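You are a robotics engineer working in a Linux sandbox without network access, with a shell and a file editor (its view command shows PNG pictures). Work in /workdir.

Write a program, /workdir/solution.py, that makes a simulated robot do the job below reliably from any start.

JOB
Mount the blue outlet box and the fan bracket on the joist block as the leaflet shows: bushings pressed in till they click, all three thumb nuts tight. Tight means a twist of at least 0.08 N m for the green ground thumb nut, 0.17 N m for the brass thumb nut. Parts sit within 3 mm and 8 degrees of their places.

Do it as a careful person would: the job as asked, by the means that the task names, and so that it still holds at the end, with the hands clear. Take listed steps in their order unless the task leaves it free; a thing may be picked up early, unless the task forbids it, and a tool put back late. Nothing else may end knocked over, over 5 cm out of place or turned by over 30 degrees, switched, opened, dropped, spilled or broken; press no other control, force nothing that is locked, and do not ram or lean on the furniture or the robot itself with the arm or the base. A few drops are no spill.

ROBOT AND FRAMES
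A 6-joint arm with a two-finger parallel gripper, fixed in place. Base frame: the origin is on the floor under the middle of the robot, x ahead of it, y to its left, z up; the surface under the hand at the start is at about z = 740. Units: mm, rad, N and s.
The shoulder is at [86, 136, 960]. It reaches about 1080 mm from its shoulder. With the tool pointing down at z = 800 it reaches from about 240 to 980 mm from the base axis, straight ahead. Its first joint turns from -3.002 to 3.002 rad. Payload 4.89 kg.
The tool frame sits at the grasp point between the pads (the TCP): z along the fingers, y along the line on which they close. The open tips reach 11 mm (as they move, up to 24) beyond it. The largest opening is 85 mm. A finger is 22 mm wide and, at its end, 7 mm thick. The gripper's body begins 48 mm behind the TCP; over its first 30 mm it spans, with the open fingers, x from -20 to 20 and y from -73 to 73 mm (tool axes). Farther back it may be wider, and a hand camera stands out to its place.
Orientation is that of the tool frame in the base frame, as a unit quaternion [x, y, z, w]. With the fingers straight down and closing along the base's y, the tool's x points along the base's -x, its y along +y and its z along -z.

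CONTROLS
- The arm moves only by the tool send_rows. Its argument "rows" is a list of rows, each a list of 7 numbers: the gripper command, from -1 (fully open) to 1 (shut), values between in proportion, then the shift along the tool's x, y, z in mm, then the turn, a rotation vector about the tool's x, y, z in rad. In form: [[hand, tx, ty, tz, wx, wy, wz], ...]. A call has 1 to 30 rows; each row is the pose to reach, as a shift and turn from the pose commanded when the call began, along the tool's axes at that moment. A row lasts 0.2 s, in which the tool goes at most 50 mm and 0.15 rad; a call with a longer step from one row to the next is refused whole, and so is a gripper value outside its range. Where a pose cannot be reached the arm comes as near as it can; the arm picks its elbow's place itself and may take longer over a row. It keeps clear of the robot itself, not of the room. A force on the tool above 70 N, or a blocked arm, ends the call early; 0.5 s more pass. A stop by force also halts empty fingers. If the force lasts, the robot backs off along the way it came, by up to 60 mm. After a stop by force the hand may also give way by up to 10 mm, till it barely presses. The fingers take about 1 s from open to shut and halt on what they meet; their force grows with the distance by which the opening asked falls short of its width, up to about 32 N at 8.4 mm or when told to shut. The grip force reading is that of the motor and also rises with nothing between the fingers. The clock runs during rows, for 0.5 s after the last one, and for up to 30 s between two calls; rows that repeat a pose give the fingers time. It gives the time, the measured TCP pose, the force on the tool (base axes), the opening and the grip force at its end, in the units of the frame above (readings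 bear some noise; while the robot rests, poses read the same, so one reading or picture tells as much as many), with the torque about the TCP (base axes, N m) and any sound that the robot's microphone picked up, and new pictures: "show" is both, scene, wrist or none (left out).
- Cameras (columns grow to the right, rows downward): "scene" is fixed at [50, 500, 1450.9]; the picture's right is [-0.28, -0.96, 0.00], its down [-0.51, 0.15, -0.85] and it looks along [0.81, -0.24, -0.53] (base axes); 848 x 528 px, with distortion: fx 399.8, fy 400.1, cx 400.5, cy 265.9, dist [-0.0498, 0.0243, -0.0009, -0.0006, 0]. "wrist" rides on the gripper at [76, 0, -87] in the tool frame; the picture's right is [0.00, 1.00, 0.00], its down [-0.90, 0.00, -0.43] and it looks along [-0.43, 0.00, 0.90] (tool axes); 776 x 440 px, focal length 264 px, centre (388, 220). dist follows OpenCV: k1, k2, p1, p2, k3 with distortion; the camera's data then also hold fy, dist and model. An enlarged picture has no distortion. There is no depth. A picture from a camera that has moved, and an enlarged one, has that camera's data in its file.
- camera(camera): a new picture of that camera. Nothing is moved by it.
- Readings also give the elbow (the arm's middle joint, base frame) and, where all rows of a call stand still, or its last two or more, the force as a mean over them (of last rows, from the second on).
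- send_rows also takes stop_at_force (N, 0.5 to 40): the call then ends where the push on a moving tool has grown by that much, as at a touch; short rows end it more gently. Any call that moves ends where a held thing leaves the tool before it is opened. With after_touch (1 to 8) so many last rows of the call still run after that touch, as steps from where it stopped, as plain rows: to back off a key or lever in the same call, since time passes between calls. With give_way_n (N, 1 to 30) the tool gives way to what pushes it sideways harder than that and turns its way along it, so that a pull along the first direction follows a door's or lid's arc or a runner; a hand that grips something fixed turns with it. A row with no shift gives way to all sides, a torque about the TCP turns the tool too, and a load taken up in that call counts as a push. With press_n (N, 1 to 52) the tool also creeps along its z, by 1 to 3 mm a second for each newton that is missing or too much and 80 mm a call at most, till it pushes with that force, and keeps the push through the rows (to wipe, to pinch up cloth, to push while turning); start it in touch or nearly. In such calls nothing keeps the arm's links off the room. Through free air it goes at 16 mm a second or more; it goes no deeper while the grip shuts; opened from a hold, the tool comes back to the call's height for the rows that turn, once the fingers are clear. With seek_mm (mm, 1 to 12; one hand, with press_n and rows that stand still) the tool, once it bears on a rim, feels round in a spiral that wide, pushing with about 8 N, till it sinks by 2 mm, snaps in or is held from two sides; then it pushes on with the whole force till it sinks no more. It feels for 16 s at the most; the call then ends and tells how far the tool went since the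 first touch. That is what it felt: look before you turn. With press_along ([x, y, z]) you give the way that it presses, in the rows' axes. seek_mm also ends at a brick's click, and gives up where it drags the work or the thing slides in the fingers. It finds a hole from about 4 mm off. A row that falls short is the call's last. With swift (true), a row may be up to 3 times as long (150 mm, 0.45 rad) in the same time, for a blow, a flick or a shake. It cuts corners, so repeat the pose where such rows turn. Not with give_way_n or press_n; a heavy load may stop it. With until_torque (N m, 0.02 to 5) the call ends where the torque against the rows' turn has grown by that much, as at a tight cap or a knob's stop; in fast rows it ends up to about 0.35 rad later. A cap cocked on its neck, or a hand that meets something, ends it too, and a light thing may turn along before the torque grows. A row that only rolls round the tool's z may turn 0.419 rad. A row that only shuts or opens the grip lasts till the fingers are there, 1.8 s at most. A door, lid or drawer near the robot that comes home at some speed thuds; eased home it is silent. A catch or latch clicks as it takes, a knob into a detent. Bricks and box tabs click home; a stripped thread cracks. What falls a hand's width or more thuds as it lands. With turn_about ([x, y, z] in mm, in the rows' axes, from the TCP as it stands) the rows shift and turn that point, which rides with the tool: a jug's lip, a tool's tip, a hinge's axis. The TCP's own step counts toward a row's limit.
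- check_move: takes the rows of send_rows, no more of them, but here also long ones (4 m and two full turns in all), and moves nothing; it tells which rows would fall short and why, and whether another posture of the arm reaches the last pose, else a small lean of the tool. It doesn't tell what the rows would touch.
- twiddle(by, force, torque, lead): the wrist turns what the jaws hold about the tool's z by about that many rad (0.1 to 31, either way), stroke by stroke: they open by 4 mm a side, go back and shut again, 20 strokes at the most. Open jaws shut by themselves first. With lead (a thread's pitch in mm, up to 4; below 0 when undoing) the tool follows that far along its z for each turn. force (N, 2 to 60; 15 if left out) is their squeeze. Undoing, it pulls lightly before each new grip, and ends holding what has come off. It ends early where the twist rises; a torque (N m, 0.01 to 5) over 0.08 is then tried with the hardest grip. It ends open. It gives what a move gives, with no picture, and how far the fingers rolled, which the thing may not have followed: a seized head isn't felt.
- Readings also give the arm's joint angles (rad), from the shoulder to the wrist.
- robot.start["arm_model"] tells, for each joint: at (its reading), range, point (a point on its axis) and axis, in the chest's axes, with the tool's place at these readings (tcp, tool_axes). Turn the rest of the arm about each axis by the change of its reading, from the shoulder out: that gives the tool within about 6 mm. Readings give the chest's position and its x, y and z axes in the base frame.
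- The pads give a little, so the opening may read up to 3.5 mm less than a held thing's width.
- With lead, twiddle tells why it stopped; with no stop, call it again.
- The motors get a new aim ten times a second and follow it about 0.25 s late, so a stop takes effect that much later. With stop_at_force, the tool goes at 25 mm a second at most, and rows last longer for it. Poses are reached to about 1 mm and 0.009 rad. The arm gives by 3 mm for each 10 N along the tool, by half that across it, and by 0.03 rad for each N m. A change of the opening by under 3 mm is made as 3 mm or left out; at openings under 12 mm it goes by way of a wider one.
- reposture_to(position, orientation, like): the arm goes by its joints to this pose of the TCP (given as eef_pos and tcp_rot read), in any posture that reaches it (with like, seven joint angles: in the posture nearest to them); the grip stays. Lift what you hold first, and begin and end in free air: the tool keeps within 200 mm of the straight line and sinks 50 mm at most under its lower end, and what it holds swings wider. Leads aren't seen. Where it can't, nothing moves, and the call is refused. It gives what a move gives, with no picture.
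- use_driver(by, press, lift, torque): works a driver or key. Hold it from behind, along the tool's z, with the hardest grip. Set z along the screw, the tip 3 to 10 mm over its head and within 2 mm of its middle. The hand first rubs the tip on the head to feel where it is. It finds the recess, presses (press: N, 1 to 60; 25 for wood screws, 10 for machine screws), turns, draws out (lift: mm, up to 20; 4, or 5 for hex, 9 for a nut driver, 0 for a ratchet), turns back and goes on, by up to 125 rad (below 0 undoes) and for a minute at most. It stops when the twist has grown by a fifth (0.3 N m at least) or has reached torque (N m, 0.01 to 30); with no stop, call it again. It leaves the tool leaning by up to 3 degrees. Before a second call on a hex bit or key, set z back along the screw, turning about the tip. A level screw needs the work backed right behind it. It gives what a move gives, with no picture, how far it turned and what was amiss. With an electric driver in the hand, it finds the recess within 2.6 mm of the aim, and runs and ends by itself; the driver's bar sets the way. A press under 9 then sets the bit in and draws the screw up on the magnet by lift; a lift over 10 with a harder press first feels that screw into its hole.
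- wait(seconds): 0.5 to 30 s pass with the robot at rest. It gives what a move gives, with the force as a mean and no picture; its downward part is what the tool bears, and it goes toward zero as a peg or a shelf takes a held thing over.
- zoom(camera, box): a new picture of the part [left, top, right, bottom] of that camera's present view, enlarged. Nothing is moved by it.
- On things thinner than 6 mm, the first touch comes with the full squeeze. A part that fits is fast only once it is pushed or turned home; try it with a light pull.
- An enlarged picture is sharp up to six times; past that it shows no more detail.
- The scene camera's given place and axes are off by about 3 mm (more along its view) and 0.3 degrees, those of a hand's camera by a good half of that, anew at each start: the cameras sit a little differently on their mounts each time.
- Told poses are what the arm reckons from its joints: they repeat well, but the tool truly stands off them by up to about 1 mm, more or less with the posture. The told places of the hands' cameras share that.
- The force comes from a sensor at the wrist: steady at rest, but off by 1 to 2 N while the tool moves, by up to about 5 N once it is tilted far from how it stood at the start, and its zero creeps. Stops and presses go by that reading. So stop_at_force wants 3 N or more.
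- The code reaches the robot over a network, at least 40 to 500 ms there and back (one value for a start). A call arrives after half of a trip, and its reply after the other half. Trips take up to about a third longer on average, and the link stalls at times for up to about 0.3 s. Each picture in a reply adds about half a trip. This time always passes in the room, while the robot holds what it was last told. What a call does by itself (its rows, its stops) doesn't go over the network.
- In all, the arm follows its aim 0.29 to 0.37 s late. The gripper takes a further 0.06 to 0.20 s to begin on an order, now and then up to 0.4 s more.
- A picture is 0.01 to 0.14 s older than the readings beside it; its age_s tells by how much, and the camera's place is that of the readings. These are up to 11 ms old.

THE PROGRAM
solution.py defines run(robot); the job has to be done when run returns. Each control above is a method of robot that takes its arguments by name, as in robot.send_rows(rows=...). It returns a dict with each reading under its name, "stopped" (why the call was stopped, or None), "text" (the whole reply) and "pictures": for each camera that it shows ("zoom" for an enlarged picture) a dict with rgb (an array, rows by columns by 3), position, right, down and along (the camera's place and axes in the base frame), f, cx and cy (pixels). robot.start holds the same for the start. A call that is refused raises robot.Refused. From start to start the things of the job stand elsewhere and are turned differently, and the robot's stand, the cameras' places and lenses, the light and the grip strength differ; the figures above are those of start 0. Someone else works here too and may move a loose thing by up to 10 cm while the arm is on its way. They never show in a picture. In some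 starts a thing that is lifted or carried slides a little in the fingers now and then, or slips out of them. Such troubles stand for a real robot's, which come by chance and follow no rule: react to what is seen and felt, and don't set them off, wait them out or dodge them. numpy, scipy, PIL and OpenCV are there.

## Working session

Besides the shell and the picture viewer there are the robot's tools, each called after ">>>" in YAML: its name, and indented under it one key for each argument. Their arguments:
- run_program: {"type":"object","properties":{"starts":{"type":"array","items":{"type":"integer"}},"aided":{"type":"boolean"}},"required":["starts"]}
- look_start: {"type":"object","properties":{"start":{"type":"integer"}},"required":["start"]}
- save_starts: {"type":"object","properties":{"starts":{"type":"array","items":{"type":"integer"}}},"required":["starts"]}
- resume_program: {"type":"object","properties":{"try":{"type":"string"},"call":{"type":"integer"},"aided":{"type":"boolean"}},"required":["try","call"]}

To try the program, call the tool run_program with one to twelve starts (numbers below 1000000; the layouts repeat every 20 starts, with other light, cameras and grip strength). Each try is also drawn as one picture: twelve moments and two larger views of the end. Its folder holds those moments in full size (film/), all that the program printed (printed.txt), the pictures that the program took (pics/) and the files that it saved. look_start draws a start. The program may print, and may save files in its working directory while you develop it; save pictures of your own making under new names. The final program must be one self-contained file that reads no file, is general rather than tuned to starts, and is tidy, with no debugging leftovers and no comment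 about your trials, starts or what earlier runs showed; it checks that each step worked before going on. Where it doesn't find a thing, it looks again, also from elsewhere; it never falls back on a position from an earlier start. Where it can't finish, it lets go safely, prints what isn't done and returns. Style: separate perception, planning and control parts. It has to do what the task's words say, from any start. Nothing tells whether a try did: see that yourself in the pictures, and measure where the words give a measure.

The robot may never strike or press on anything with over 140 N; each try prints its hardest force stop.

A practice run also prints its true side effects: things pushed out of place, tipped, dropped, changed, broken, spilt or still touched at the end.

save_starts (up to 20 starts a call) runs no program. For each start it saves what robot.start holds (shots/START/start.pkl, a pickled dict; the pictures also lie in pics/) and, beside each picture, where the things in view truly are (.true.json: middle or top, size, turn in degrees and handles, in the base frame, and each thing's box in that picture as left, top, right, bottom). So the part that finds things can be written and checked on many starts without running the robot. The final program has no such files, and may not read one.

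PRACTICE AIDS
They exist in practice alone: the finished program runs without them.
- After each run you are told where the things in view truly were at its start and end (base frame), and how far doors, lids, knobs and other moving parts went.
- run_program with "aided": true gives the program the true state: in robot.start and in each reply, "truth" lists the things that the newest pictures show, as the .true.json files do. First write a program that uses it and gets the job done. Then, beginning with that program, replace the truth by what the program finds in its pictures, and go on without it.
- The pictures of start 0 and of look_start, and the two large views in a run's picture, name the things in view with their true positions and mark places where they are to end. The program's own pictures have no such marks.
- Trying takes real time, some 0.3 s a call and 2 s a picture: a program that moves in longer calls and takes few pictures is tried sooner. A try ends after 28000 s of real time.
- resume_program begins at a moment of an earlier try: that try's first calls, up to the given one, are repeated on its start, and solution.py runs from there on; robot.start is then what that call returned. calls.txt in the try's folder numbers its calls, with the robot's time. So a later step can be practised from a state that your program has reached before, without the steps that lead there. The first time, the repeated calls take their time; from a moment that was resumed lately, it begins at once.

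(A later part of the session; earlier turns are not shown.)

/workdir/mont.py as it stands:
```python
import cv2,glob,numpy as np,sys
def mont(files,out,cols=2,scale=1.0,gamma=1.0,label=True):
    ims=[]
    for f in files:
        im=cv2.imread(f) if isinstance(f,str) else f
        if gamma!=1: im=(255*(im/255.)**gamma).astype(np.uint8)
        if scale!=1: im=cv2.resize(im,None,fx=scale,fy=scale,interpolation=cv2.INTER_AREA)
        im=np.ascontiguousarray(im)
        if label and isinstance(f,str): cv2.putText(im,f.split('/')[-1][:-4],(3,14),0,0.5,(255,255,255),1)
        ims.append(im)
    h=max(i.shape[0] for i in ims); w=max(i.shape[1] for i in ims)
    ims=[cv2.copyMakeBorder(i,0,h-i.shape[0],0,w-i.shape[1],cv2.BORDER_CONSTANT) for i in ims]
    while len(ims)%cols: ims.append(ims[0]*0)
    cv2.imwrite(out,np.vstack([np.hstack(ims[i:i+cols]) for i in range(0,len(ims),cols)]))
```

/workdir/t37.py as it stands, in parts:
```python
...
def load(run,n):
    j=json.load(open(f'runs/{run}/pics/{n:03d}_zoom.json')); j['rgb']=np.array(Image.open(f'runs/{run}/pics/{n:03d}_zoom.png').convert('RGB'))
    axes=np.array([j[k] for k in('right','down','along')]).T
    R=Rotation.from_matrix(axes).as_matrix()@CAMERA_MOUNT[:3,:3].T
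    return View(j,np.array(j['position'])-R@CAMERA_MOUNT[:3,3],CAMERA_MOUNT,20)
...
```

View /tmp/m.png

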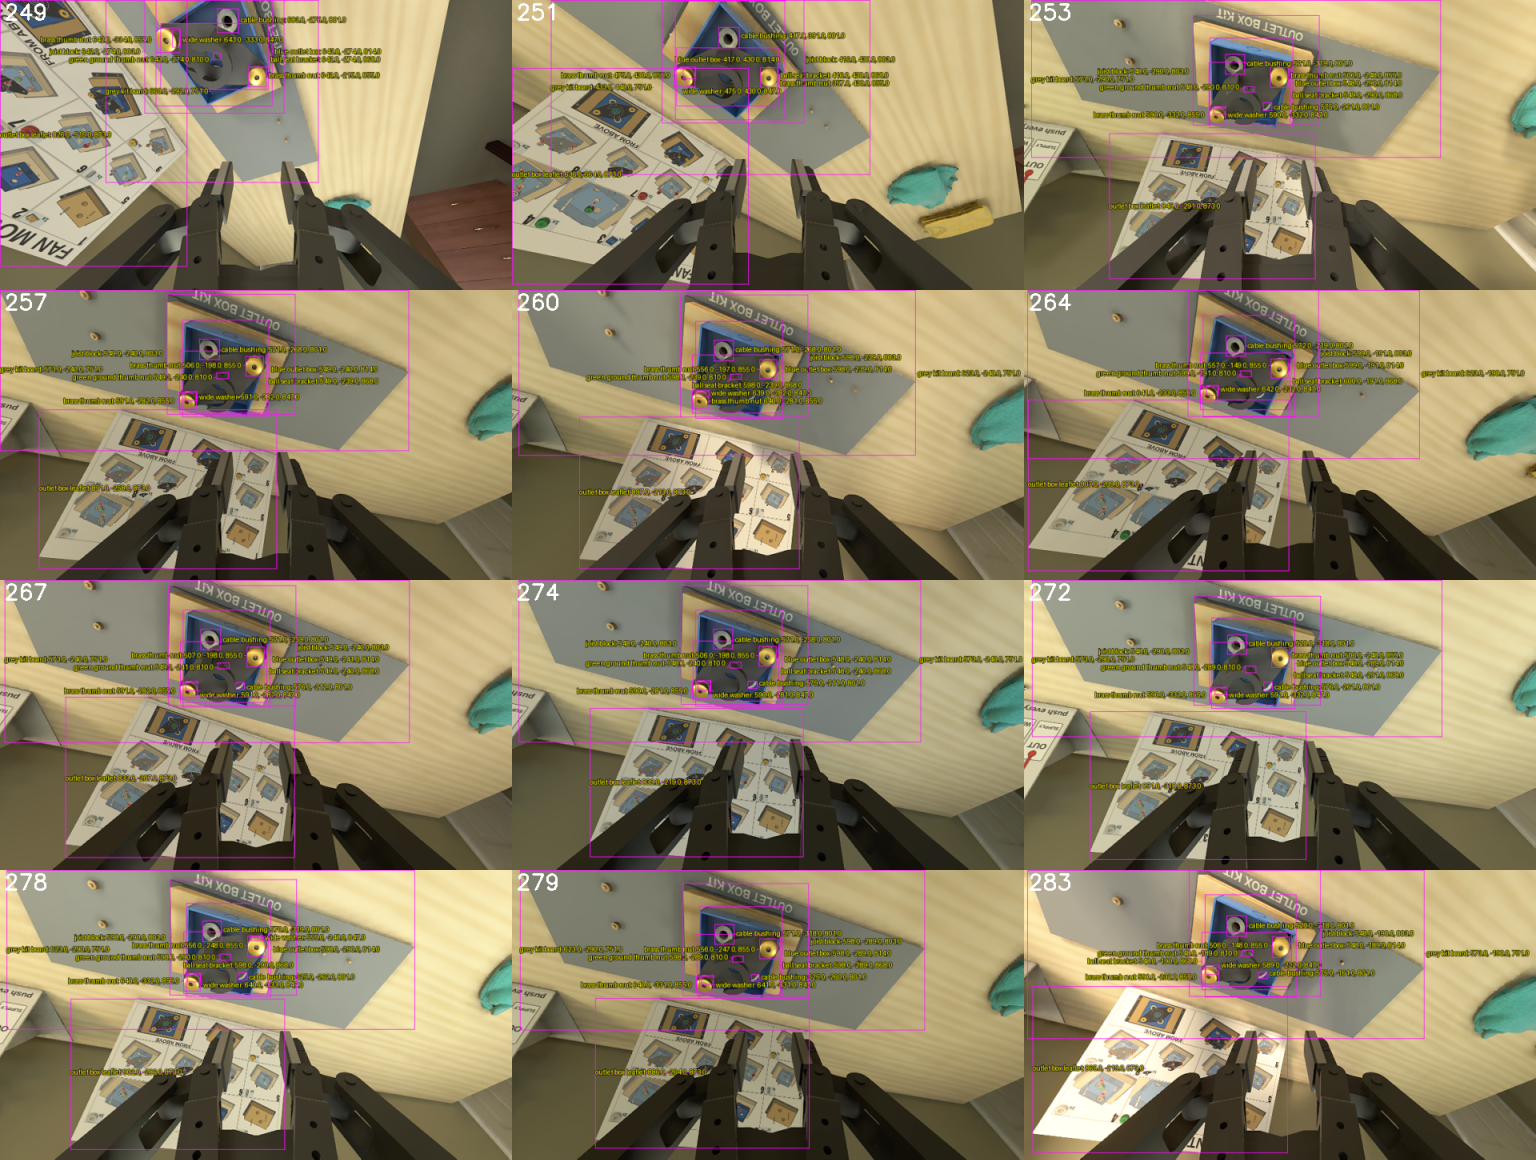

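View /tmp/a.png

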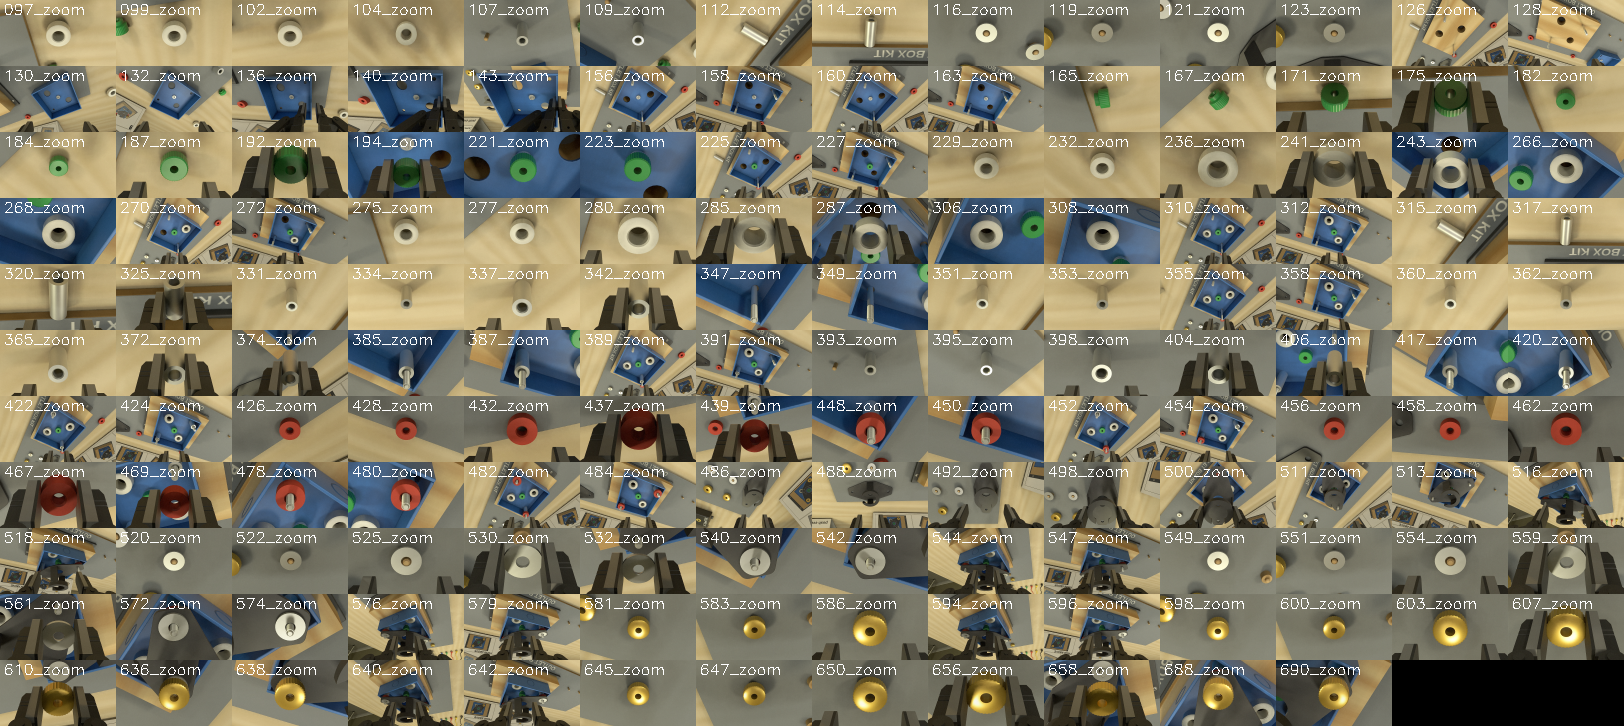

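View /tmp/b.png

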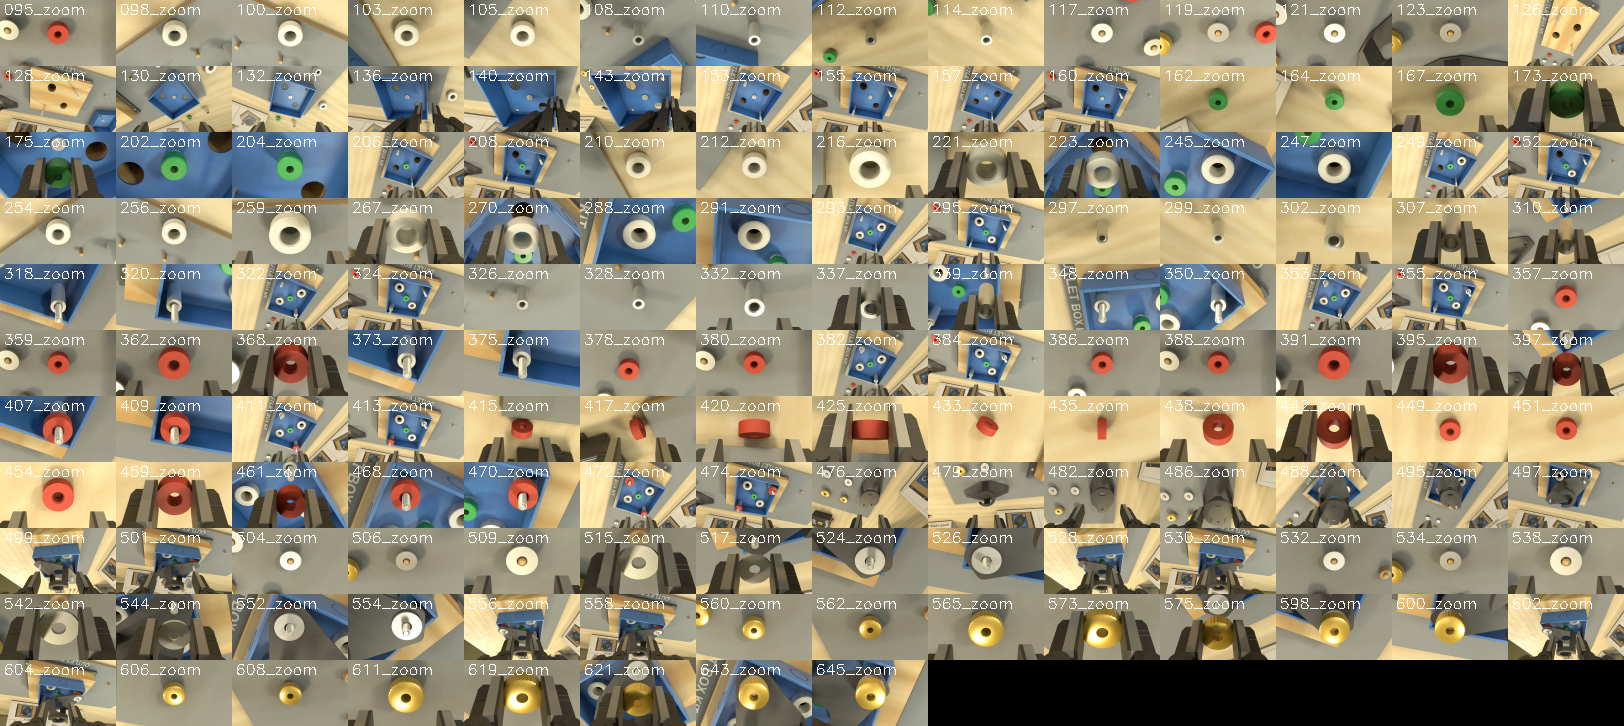

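>>> run_program:
  starts: [281,282,285,286]
  aided: false

```text
start 281: the program ran to its end; ended at 1939 s after 557 calls; force stops 0; side effects: none; picture: runs/061_start281/film.png
truly, at the start (base frame, mm): blue outlet box middle [618.0, -28.0, 768.0], turned -90.0 degrees; steel spacer middle [379.0, -321.0, 758.0], turned 108.0 degrees; rubber isolator middle [682.0, -324.0, 753.0], turned 90.0 degrees; wide washer middle [578.0, -470.0, 759.0], turned -90.0 degrees; steel spacer middle [745.0, 32.0, 758.0], turned 130.0 degrees; rubber isolator middle [646.0, -155.0, 753.0], turned 170.0 degrees; wide washer middle [518.0, -470.0, 759.0], turned -90.0 degrees; ball seat bracket middle [721.0, -540.0, 771.0], turned 154.0 degrees; green ground thumb nut middle [481.0, -22.0, 756.0], turned 121.0 degrees; cable bushing middle [455.0, 171.0, 749.0], turned 130.0 degrees; brass thumb nut middle [578.0, -535.0, 756.0], turned 90.0 degrees; cable bushing middle [551.0, 85.0, 758.0], turned -162.0 degrees; brass thumb nut middle [518.0, -535.0, 756.0], turned 90.0 degrees; joist block middle [548.0, -240.0, 803.0], turned -90.0 degrees; grey kit board middle [573.0, -240.0, 751.0], turned -90.0 degrees
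truly, at the end (base frame, mm): blue outlet box middle [548.0, -240.0, 814.0], turned -89.0 degrees; steel spacer middle [507.0, -197.0, 816.0], turned 147.0 degrees; wide washer middle [591.0, -282.0, 847.0], turned -60.0 degrees; wide washer middle [506.0, -197.0, 847.0], turned -52.0 degrees; ball seat bracket middle [548.0, -240.0, 868.0], turned -45.0 degrees; green ground thumb nut middle [548.0, -240.0, 810.0], turned 100.0 degrees; cable bushing middle [520.0, -269.0, 801.0], turned 163.0 degrees; brass thumb nut middle [590.0, -282.0, 855.0], turned 88.0 degrees; cable bushing middle [575.0, -212.0, 801.0], turned -124.0 degrees; brass thumb nut middle [506.0, -198.0, 855.0], turned 91.0 degrees; joist block middle [548.0, -240.0, 803.0], turned -90.0 degrees; grey kit board middle [573.0, -240.0, 751.0], turned -90.0 degrees; outlet box leaflet middle [820.0, -241.0, 873.0], turned -92.0 degrees
All parts are mounted; the bushings have clicked and the nuts are tight.

start 282: the program ran to its end; ended at 1951 s after 544 calls; force stops 0; side effects: none; picture: runs/061_start282/film.png
truly, at the start (base frame, mm): blue outlet box middle [618.0, 22.0, 768.0], turned -90.0 degrees; steel spacer middle [547.0, -59.0, 767.0], turned 158.0 degrees; rubber isolator middle [622.0, -530.0, 753.0], turned 88.0 degrees; wide washer middle [578.0, -420.0, 759.0], turned -90.0 degrees; steel spacer middle [726.0, 76.0, 758.0], turned -45.0 degrees; rubber isolator middle [355.0, -257.0, 744.0], turned 116.0 degrees; wide washer middle [518.0, -420.0, 759.0], turned -90.0 degrees; ball seat bracket middle [651.0, -425.0, 774.0], turned -90.0 degrees; green ground thumb nut middle [460.0, -46.0, 756.0], turned -134.0 degrees; cable bushing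 middle [697.0, 179.0, 752.0], turned -38.0 degrees; brass thumb nut middle [578.0, -485.0, 756.0], turned 90.0 degrees; cable bushing middle [604.0, 159.0, 758.0], turned 171.0 degrees; brass thumb nut middle [518.0, -485.0, 756.0], turned 90.0 degrees; joist block middle [548.0, -190.0, 803.0], turned -90.0 degrees; grey kit board middle [573.0, -190.0, 751.0], turned -90.0 degrees
truly, at the end (base frame, mm): blue outlet box middle [549.0, -190.0, 814.0], turned -88.0 degrees; steel spacer middle [506.0, -148.0, 816.0], turned -180.0 degrees; wide washer middle [591.0, -232.0, 847.0], turned -64.0 degrees; wide washer middle [507.0, -149.0, 847.0], turned -57.0 degrees; ball seat bracket middle [549.0, -190.0, 868.0], turned -46.0 degrees; green ground thumb nut middle [549.0, -190.0, 810.0], turned -130.0 degrees; cable bushing middle [521.0, -219.0, 801.0], turned -79.0 degrees; brass thumb nut middle [591.0, -232.0, 855.0], turned 100.0 degrees; cable bushing middle [576.0, -161.0, 801.0], turned -151.0 degrees; brass thumb nut middle [507.0, -148.0, 855.0], turned 111.0 degrees; joist block middle [549.0, -190.0, 803.0], turned -90.0 degrees; grey kit board middle [573.0, -190.0, 751.0], turned -90.0 degrees; outlet box leaflet middle [832.0, -165.0, 873.0], turned -93.0 degrees
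All parts are mounted; the bushings have clicked and the nuts are tight.

start 285: the program ran to its end; ended at 2092 s after 683 calls; force stops 0; side effects: none; picture: runs/061_start285/film.png
truly, at the start (base frame, mm): blue outlet box middle [618.0, 22.0, 768.0], turned -90.0 degrees; steel spacer middle [583.0, 194.0, 747.0], turned -179.0 degrees; rubber isolator middle [494.0, -561.0, 750.0], turned 2.0 degrees; wide washer middle [578.0, -420.0, 759.0], turned -90.0 degrees; steel spacer middle [673.0, 244.0, 758.0], turned 132.0 degrees; rubber isolator middle [357.0, -365.0, 744.0], turned 53.0 degrees; wide washer middle [518.0, -420.0, 759.0], turned -90.0 degrees; ball seat bracket middle [651.0, -425.0, 774.0], turned -90.0 degrees; green ground thumb nut middle [360.0, 9.0, 748.0], turned 138.0 degrees; cable bushing middle [685.0, 130.0, 758.0], turned 75.0 degrees; brass thumb nut middle [578.0, -485.0, 756.0], turned 90.0 degrees; cable bushing middle [498.0, 63.0, 758.0], turned -140.0 degrees; brass thumb nut middle [518.0, -485.0, 756.0], turned 90.0 degrees; joist block middle [548.0, -190.0, 803.0], turned -90.0 degrees; grey kit board middle [573.0, -190.0, 751.0], turned -90.0 degrees
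truly, at the end (base frame, mm): blue outlet box middle [548.0, -190.0, 814.0], turned -89.0 degrees; steel spacer middle [591.0, -231.0, 816.0], turned 51.0 degrees; wide washer middle [590.0, -231.0, 847.0], turned -50.0 degrees; steel spacer middle [507.0, -148.0, 816.0], turned 109.0 degrees; wide washer middle [506.0, -148.0, 847.0], turned -56.0 degrees; ball seat bracket middle [548.0, -190.0, 868.0], turned -45.0 degrees; green ground thumb nut middle [548.0, -190.0, 810.0], turned -2.0 degrees; cable bushing middle [520.0, -218.0, 801.0], turned 118.0 degrees; brass thumb nut middle [591.0, -231.0, 855.0], turned 111.0 degrees; cable bushing middle [576.0, -162.0, 801.0], turned -90.0 degrees; brass thumb nut middle [507.0, -148.0, 855.0], turned 102.0 degrees; joist block middle [549.0, -190.0, 803.0], turned -90.0 degrees; grey kit board middle [573.0, -190.0, 751.0], turned -90.0 degrees; outlet box leaflet middle [835.0, -209.0, 873.0], turned -84.0 degrees
Trying again: the move was cut short: stopped in row 5: the held thing left the tool; the commanded pose is now the measured one.
Trying again: the green ground thumb nut has moved.
All parts are mounted; the bushings have clicked and the nuts are tight.

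start 286: the program ran to its end; ended at 1689 s after 491 calls; force stops 0; side effects: ob bush on the floor; picture: runs/061_start286/film.png
truly, at the start (base frame, mm): blue outlet box middle [716.0, 231.0, 764.0], turned -3.0 degrees; steel spacer middle [763.0, -37.0, 767.0], turned 113.0 degrees; rubber isolator middle [547.0, -189.0, 750.0], turned 179.0 degrees; wide washer middle [678.0, -420.0, 759.0], turned -90.0 degrees; steel spacer middle [926.0, 100.0, 758.0], turned -125.0 degrees; rubber isolator middle [715.0, -51.0, 753.0], turned 12.0 degrees; wide washer middle [618.0, -420.0, 759.0], turned -90.0 degrees; ball seat bracket middle [751.0, -425.0, 774.0], turned -90.0 degrees; green ground thumb nut middle [612.0, -25.0, 756.0], turned 66.0 degrees; cable bushing middle [456.0, 143.0, 749.0], turned 178.0 degrees; brass thumb nut middle [678.0, -485.0, 756.0], turned 90.0 degrees; cable bushing middle [539.0, 79.0, 754.0], turned 78.0 degrees; brass thumb nut middle [618.0, -485.0, 756.0], turned 90.0 degrees; joist block middle [648.0, -190.0, 803.0], turned -90.0 degrees; grey kit board middle [673.0, -190.0, 751.0], turned -90.0 degrees
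truly, at the end (base frame, mm): blue outlet box middle [647.0, -190.0, 814.0], turned -89.0 degrees; steel spacer middle [763.0, -37.0, 767.0], turned 113.0 degrees; rubber isolator middle [547.0, -189.0, 750.0], turned 179.0 degrees; wide washer middle [678.0, -420.0, 759.0], turned -90.0 degrees; steel spacer middle [926.0, 100.0, 758.0], turned -125.0 degrees; rubber isolator middle [715.0, -51.0, 753.0], turned 12.0 degrees; wide washer middle [618.0, -420.0, 759.0], turned -90.0 degrees; ball seat bracket middle [751.0, -425.0, 774.0], turned -90.0 degrees; green ground thumb nut middle [647.0, -190.0, 810.0], turned 115.0 degrees; cable bushing middle [287.0, -100.0, 14.0], turned 123.0 degrees; brass thumb nut middle [678.0, -485.0, 756.0], turned 90.0 degrees; cable bushing middle [674.0, -161.0, 801.0], turned 107.0 degrees; brass thumb nut middle [618.0, -485.0, 756.0], turned 90.0 degrees; outlet box leaflet middle [955.0, -165.0, 873.0], turned -86.0 degrees; joist block middle [647.0, -190.0, 803.0], turned -90.0 degrees; grey kit board middle [673.0, -190.0, 751.0], turned -90.0 degrees
Trying again: the move was cut short: stopped in row 13: the held thing left the tool; the commanded pose is now the measured one.
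Stopped: the cable bushing is nowhere to be seen. Not mounted: cable bushing, steel spacer, steel spacer, rubber isolator, rubber isolator, fan bracket, wide washer, wide washer, brass thumb nut, brass thumb nut.
```

```bash
cd /workdir; python3 - <<'E'
import glob,json
from mont import mont
fs=[f for f in sorted(glob.glob('runs/061_start286/pics/*.png')) if 195<=int(f.split('/')[-1][:3])<=345]
mont(fs[:48],'/tmp/m.png',8,0.24,0.8)
for f in fs[:48]:
    j=json.load(open(f[:-3]+'json')); print(f.split('/')[-1][:3],j['position'],j['along'])
E
```

```text
213 [602.9, -125.0, 961.7] [0.3546, -0.5273, -0.7721]
215 [574.1, -224.3, 961.1] [0.5803, 0.2571, -0.7728]
217 [582.8, -91.5, 1030.4] [0.3538, -0.5251, -0.774]
219 [539.0, -239.4, 1030.1] [0.5819, 0.2593, -0.7707]
221 [457.5, 110.2, 907.7] [0.5902, -0.2321, -0.7733]
223 [469.5, 23.4, 906.6] [0.497, 0.398, -0.7711]
227 [399.7, 106.0, 841.0] [0.8073, -0.1616, -0.5675]
234 [419.9, 103.3, 831.5] [0.8071, -0.1611, -0.568]
240 [489.5, 223.0, 902.2] [0.6231, -0.1081, -0.7747]
243 [520.0, 141.0, 901.9] [0.4039, 0.488, -0.7737]
246 [508.9, 175.8, 900.4] [0.3852, 0.1848, -0.9042]
251 [509.4, 177.0, 885.6] [0.3855, 0.1846, -0.9041]
253 [623.9, -216.3, 948.6] [0.285, 0.3109, -0.9067]
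275 [625.1, -96.7, 957.1] [0.3773, -0.5065, -0.7753]
277 [601.0, -200.0, 957.1] [0.565, 0.288, -0.7732]
279 [580.9, -91.1, 1030.4] [0.3525, -0.5273, -0.7731]
281 [538.5, -239.6, 1030.4] [0.5784, 0.2603, -0.7731]
283 [369.3, 161.5, 902.1] [0.6211, -0.1376, -0.7716]
285 [396.0, 76.9, 902.2] [0.4281, 0.4694, -0.7723]
289 [384.3, 119.1, 901.3] [0.4077, 0.1283, -0.904]
295 [385.5, 120.4, 885.8] [0.4073, 0.1283, -0.9042]
300 [577.8, -148.0, 956.0] [0.3232, -0.5463, -0.7727]
302 [542.7, -248.4, 956.4] [0.5922, 0.2271, -0.7731]
304 [477.3, 62.1, 910.0] [0.5603, -0.2977, -0.773]
306 [480.4, -26.4, 910.3] [0.5374, 0.3388, -0.7723]
309 [580.6, -90.8, 1029.8] [0.3526, -0.5263, -0.7737]
311 [537.8, -238.1, 1030.4] [0.5786, 0.2547, -0.7748]
313 [477.9, 61.9, 910.4] [0.5569, -0.2957, -0.7762]
315 [480.3, -26.7, 910.4] [0.5355, 0.3426, -0.7719]
318 [407.6, 20.7, 1196.4] [0.5509, -0.002, -0.8345]
319 [407.6, 20.7, 1196.4] [0.5509, -0.0018, -0.8345]
322 [530.7, -125.4, 1196.3] [0.0908, 0.5436, -0.8344]
323 [530.7, -125.4, 1196.3] [0.0909, 0.5436, -0.8345]
327 [460.3, 134.0, 1196.1] [0.3523, -0.4231, -0.8347]
328 [460.3, 134.0, 1196.1] [0.3523, -0.4229, -0.8348]
331 [332.9, -527.1, 1196.5] [0.3544, -0.419, -0.836]
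332 [333.0, -527.1, 1196.5] [0.3543, -0.4191, -0.836]
334 [332.3, -227.2, 1196.5] [0.3541, -0.4189, -0.8362]
335 [332.3, -227.2, 1196.5] [0.3541, -0.4188, -0.8362]
337 [401.7, 105.0, 1197.0] [0.0984, -0.54, -0.8359]
338 [401.7, 104.9, 1197.0] [0.0984, -0.5399, -0.836]
340 [332.8, 373.3, 1196.7] [0.3522, -0.4246, -0.8341]
341 [332.8, 373.3, 1196.7] [0.352, -0.4245, -0.8342]
343 [492.6, 373.7, 1196.4] [0.3516, -0.4244, -0.8344]
344 [492.5, 373.7, 1196.4] [0.3518, -0.4245, -0.8343]
```

View /tmp/m.png

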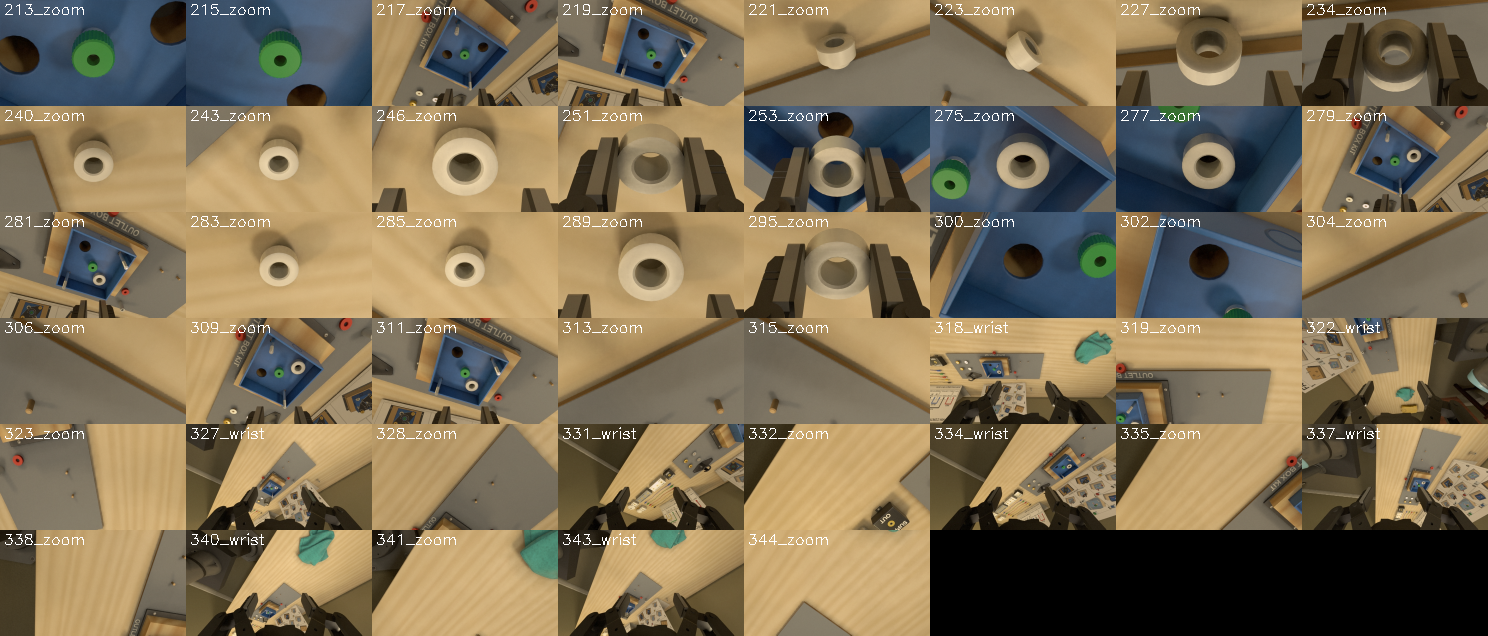

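>>> run_program:
  starts: [288,290,295,296]
  aided: false

```text
start 288: the program ran to its end; ended at 2157 s after 617 calls; force stops 0; side effects: none; picture: runs/062_start288/film.png
truly, at the start (base frame, mm): blue outlet box middle [618.0, -128.0, 768.0], turned -90.0 degrees; steel spacer middle [722.0, -145.0, 758.0], turned -170.0 degrees; rubber isolator middle [640.0, -739.0, 744.0], turned -97.0 degrees; wide washer middle [578.0, -570.0, 759.0], turned -90.0 degrees; steel spacer middle [482.0, -492.0, 767.0], turned 134.0 degrees; rubber isolator middle [715.0, -263.0, 744.0], turned -137.0 degrees; wide washer middle [518.0, -570.0, 759.0], turned -90.0 degrees; ball seat bracket middle [668.0, -578.0, 774.0], turned 77.0 degrees; green ground thumb nut middle [435.0, -216.0, 748.0], turned -129.0 degrees; cable bushing middle [556.0, 104.0, 749.0], turned -83.0 degrees; brass thumb nut middle [578.0, -635.0, 756.0], turned 90.0 degrees; cable bushing middle [519.0, -65.0, 758.0], turned -122.0 degrees; brass thumb nut middle [518.0, -635.0, 756.0], turned 90.0 degrees; joist block middle [548.0, -340.0, 803.0], turned -90.0 degrees; grey kit board middle [573.0, -340.0, 751.0], turned -90.0 degrees
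truly, at the end (base frame, mm): blue outlet box middle [551.0, -338.0, 814.0], turned -89.0 degrees; wide washer middle [592.0, -381.0, 847.0], turned -49.0 degrees; steel spacer middle [508.0, -297.0, 816.0], turned -173.0 degrees; rubber isolator middle [507.0, -297.0, 838.0], turned -161.0 degrees; wide washer middle [508.0, -297.0, 847.0], turned -54.0 degrees; ball seat bracket middle [551.0, -339.0, 868.0], turned -45.0 degrees; green ground thumb nut middle [551.0, -338.0, 810.0], turned -135.0 degrees; cable bushing middle [578.0, -310.0, 801.0], turned -54.0 degrees; brass thumb nut middle [593.0, -381.0, 855.0], turned 90.0 degrees; cable bushing middle [523.0, -367.0, 801.0], turned 157.0 degrees; brass thumb nut middle [508.0, -297.0, 855.0], turned 97.0 degrees; joist block middle [550.0, -339.0, 803.0], turned -90.0 degrees; grey kit board middle [573.0, -340.0, 751.0], turned -90.0 degrees; outlet box leaflet middle [847.0, -318.0, 873.0], turned -91.0 degrees
Trying again: the green ground thumb nut has moved.
All parts are mounted; the bushings have clicked and the nuts are tight.

start 290: the program ran to its end; ended at 1738 s after 541 calls; force stops 0; side effects: none; picture: runs/062_start290/film.png
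truly, at the start (base frame, mm): blue outlet box middle [643.0, 1.0, 768.0], turned 80.0 degrees; steel spacer middle [660.0, 118.0, 767.0], turned -4.0 degrees; rubber isolator middle [706.0, -333.0, 744.0], turned 31.0 degrees; wide washer middle [578.0, -420.0, 759.0], turned -90.0 degrees; steel spacer middle [455.0, -47.0, 767.0], turned 143.0 degrees; rubber isolator middle [353.0, -275.0, 744.0], turned -8.0 degrees; wide washer middle [518.0, -420.0, 759.0], turned -90.0 degrees; ball seat bracket middle [652.0, -538.0, 774.0], turned -98.0 degrees; green ground thumb nut middle [653.0, -107.0, 756.0], turned -169.0 degrees; cable bushing middle [663.0, 182.0, 750.0], turned 168.0 degrees; brass thumb nut middle [578.0, -485.0, 756.0], turned 90.0 degrees; cable bushing middle [594.0, 161.0, 758.0], turned 96.0 degrees; brass thumb nut middle [518.0, -485.0, 756.0], turned 90.0 degrees; joist block middle [548.0, -190.0, 803.0], turned -90.0 degrees; grey kit board middle [573.0, -190.0, 751.0], turned -90.0 degrees
truly, at the end (base frame, mm): blue outlet box middle [548.0, -190.0, 814.0], turned 91.0 degrees; steel spacer middle [507.0, -148.0, 816.0], turned -55.0 degrees; wide washer middle [590.0, -232.0, 847.0], turned -81.0 degrees; wide washer middle [507.0, -148.0, 847.0], turned -67.0 degrees; ball seat bracket middle [548.0, -189.0, 868.0], turned -45.0 degrees; green ground thumb nut middle [548.0, -190.0, 810.0], turned -171.0 degrees; cable bushing middle [576.0, -162.0, 801.0], turned -176.0 degrees; brass thumb nut middle [590.0, -232.0, 855.0], turned 104.0 degrees; cable bushing middle [521.0, -219.0, 801.0], turned 120.0 degrees; brass thumb nut middle [507.0, -148.0, 855.0], turned 96.0 degrees; joist block middle [548.0, -190.0, 803.0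], turned -90.0 degrees; grey kit board middle [573.0, -190.0, 751.0], turned -90.0 degrees; outlet box leaflet middle [853.0, -175.0, 873.0], turned -87.0 degrees
All parts are mounted; the bushings have clicked and the nuts are tight.

start 295: the program ran to its end; ended at 2020 s after 645 calls; force stops 0; side effects: none; picture: runs/062_start295/film.png
truly, at the start (base frame, mm): blue outlet box middle [785.0, 181.0, 759.0], turned 147.0 degrees; steel spacer middle [436.0, -124.0, 758.0], turned -46.0 degrees; rubber isolator middle [481.0, -334.0, 753.0], turned -87.0 degrees; wide washer middle [578.0, -370.0, 759.0], turned -90.0 degrees; steel spacer middle [663.0, 18.0, 767.0], turned -55.0 degrees; rubber isolator middle [698.0, -258.0, 751.0], turned 124.0 degrees; wide washer middle [518.0, -370.0, 759.0], turned -90.0 degrees; ball seat bracket middle [725.0, -424.0, 771.0], turned 169.0 degrees; green ground thumb nut middle [619.0, 26.0, 756.0], turned -49.0 degrees; cable bushing middle [436.0, 212.0, 754.0], turned 90.0 degrees; brass thumb nut middle [578.0, -435.0, 756.0], turned 90.0 degrees; cable bushing middle [560.0, 100.0, 758.0], turned -77.0 degrees; brass thumb nut middle [518.0, -435.0, 756.0], turned 90.0 degrees; joist block middle [548.0, -140.0, 803.0], turned -90.0 degrees; grey kit board middle [573.0, -140.0, 751.0], turned -90.0 degrees
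truly, at the end (base frame, mm): blue outlet box middle [549.0, -139.0, 814.0], turned 90.0 degrees; wide washer middle [591.0, -181.0, 847.0], turned -79.0 degrees; steel spacer middle [506.0, -98.0, 816.0], turned -73.0 degrees; rubber isolator middle [505.0, -98.0, 838.0], turned 107.0 degrees; wide washer middle [506.0, -98.0, 847.0], turned -71.0 degrees; ball seat bracket middle [549.0, -139.0, 868.0], turned -45.0 degrees; green ground thumb nut middle [549.0, -139.0, 810.0], turned -54.0 degrees; cable bushing middle [577.0, -111.0, 801.0], turned 125.0 degrees; brass thumb nut middle [590.0, -182.0, 855.0], turned 88.0 degrees; cable bushing middle [521.0, -167.0, 801.0], turned 141.0 degrees; brass thumb nut middle [506.0, -98.0, 855.0], turned 83.0 degrees; joist block middle [548.0, -140.0, 803.0], turned -90.0 degrees; grey kit board middle [573.0, -140.0, 751.0], turned -90.0 degrees; outlet box leaflet middle [834.0, -182.0, 873.0], turned -91.0 degrees
Trying again: the blue outlet box has moved.
Trying again: the move was cut short: stopped in row 6: the held thing left the tool; the commanded pose is now the measured one.
All parts are mounted; the bushings have clicked and the nuts are tight.

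start 296: the program ran to its end; ended at 1875 s after 563 calls; force stops 0; side effects: none; picture: runs/062_start296/film.png
truly, at the start (base frame, mm): blue outlet box middle [618.0, -28.0, 768.0], turned -90.0 degrees; steel spacer middle [461.0, 49.0, 767.0], turned 112.0 degrees; rubber isolator middle [661.0, -288.0, 753.0], turned -83.0 degrees; wide washer middle [578.0, -470.0, 759.0], turned -90.0 degrees; steel spacer middle [469.0, -67.0, 767.0], turned -34.0 degrees; rubber isolator middle [480.0, -467.0, 753.0], turned -104.0 degrees; wide washer middle [518.0, -470.0, 759.0], turned -90.0 degrees; ball seat bracket middle [693.0, -539.0, 774.0], turned 8.0 degrees; green ground thumb nut middle [682.0, 61.0, 756.0], turned 156.0 degrees; cable bushing middle [788.0, 70.0, 749.0], turned 168.0 degrees; brass thumb nut middle [578.0, -535.0, 756.0], turned 90.0 degrees; cable bushing middle [650.0, 157.0, 749.0], turned -15.0 degrees; brass thumb nut middle [518.0, -535.0, 756.0], turned 90.0 degrees; joist block middle [548.0, -240.0, 803.0], turned -90.0 degrees
truly, at the end (base frame, mm): blue outlet box middle [549.0, -239.0, 814.0], turned -89.0 degrees; steel spacer middle [507.0, -198.0, 816.0], turned 104.0 degrees; wide washer middle [591.0, -281.0, 847.0], turned -88.0 degrees; steel spacer middle [591.0, -281.0, 816.0], turned -53.0 degrees; wide washer middle [507.0, -197.0, 847.0], turned -65.0 degrees; ball seat bracket middle [549.0, -239.0, 868.0], turned -45.0 degrees; green ground thumb nut middle [549.0, -239.0, 810.0], turned 115.0 degrees; cable bushing middle [577.0, -211.0, 801.0], turned -156.0 degrees; brass thumb nut middle [591.0, -281.0, 855.0], turned 93.0 degrees; cable bushing middle [521.0, -267.0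, 801.0], turned -166.0 degrees; brass thumb nut middle [507.0, -198.0, 855.0], turned 63.0 degrees; joist block middle [549.0, -240.0, 803.0], turned -90.0 degrees; grey kit board middle [573.0, -240.0, 751.0], turned -90.0 degrees; outlet box leaflet middle [845.0, -226.0, 873.0], turned -91.0 degrees
All parts are mounted; the bushings have clicked and the nuts are tight.
```

```bash
cd /workdir && cmp solution.py final_v3.py && echo same && python3 -c "import ast;ast.parse(open('solution.py').read());print('parses')" && wc -l solution.py && grep -nE "open\(|pickle|truth|imwrite|\.save\(" solution.py | head
```

```text
same
parses
2284 solution.py
```

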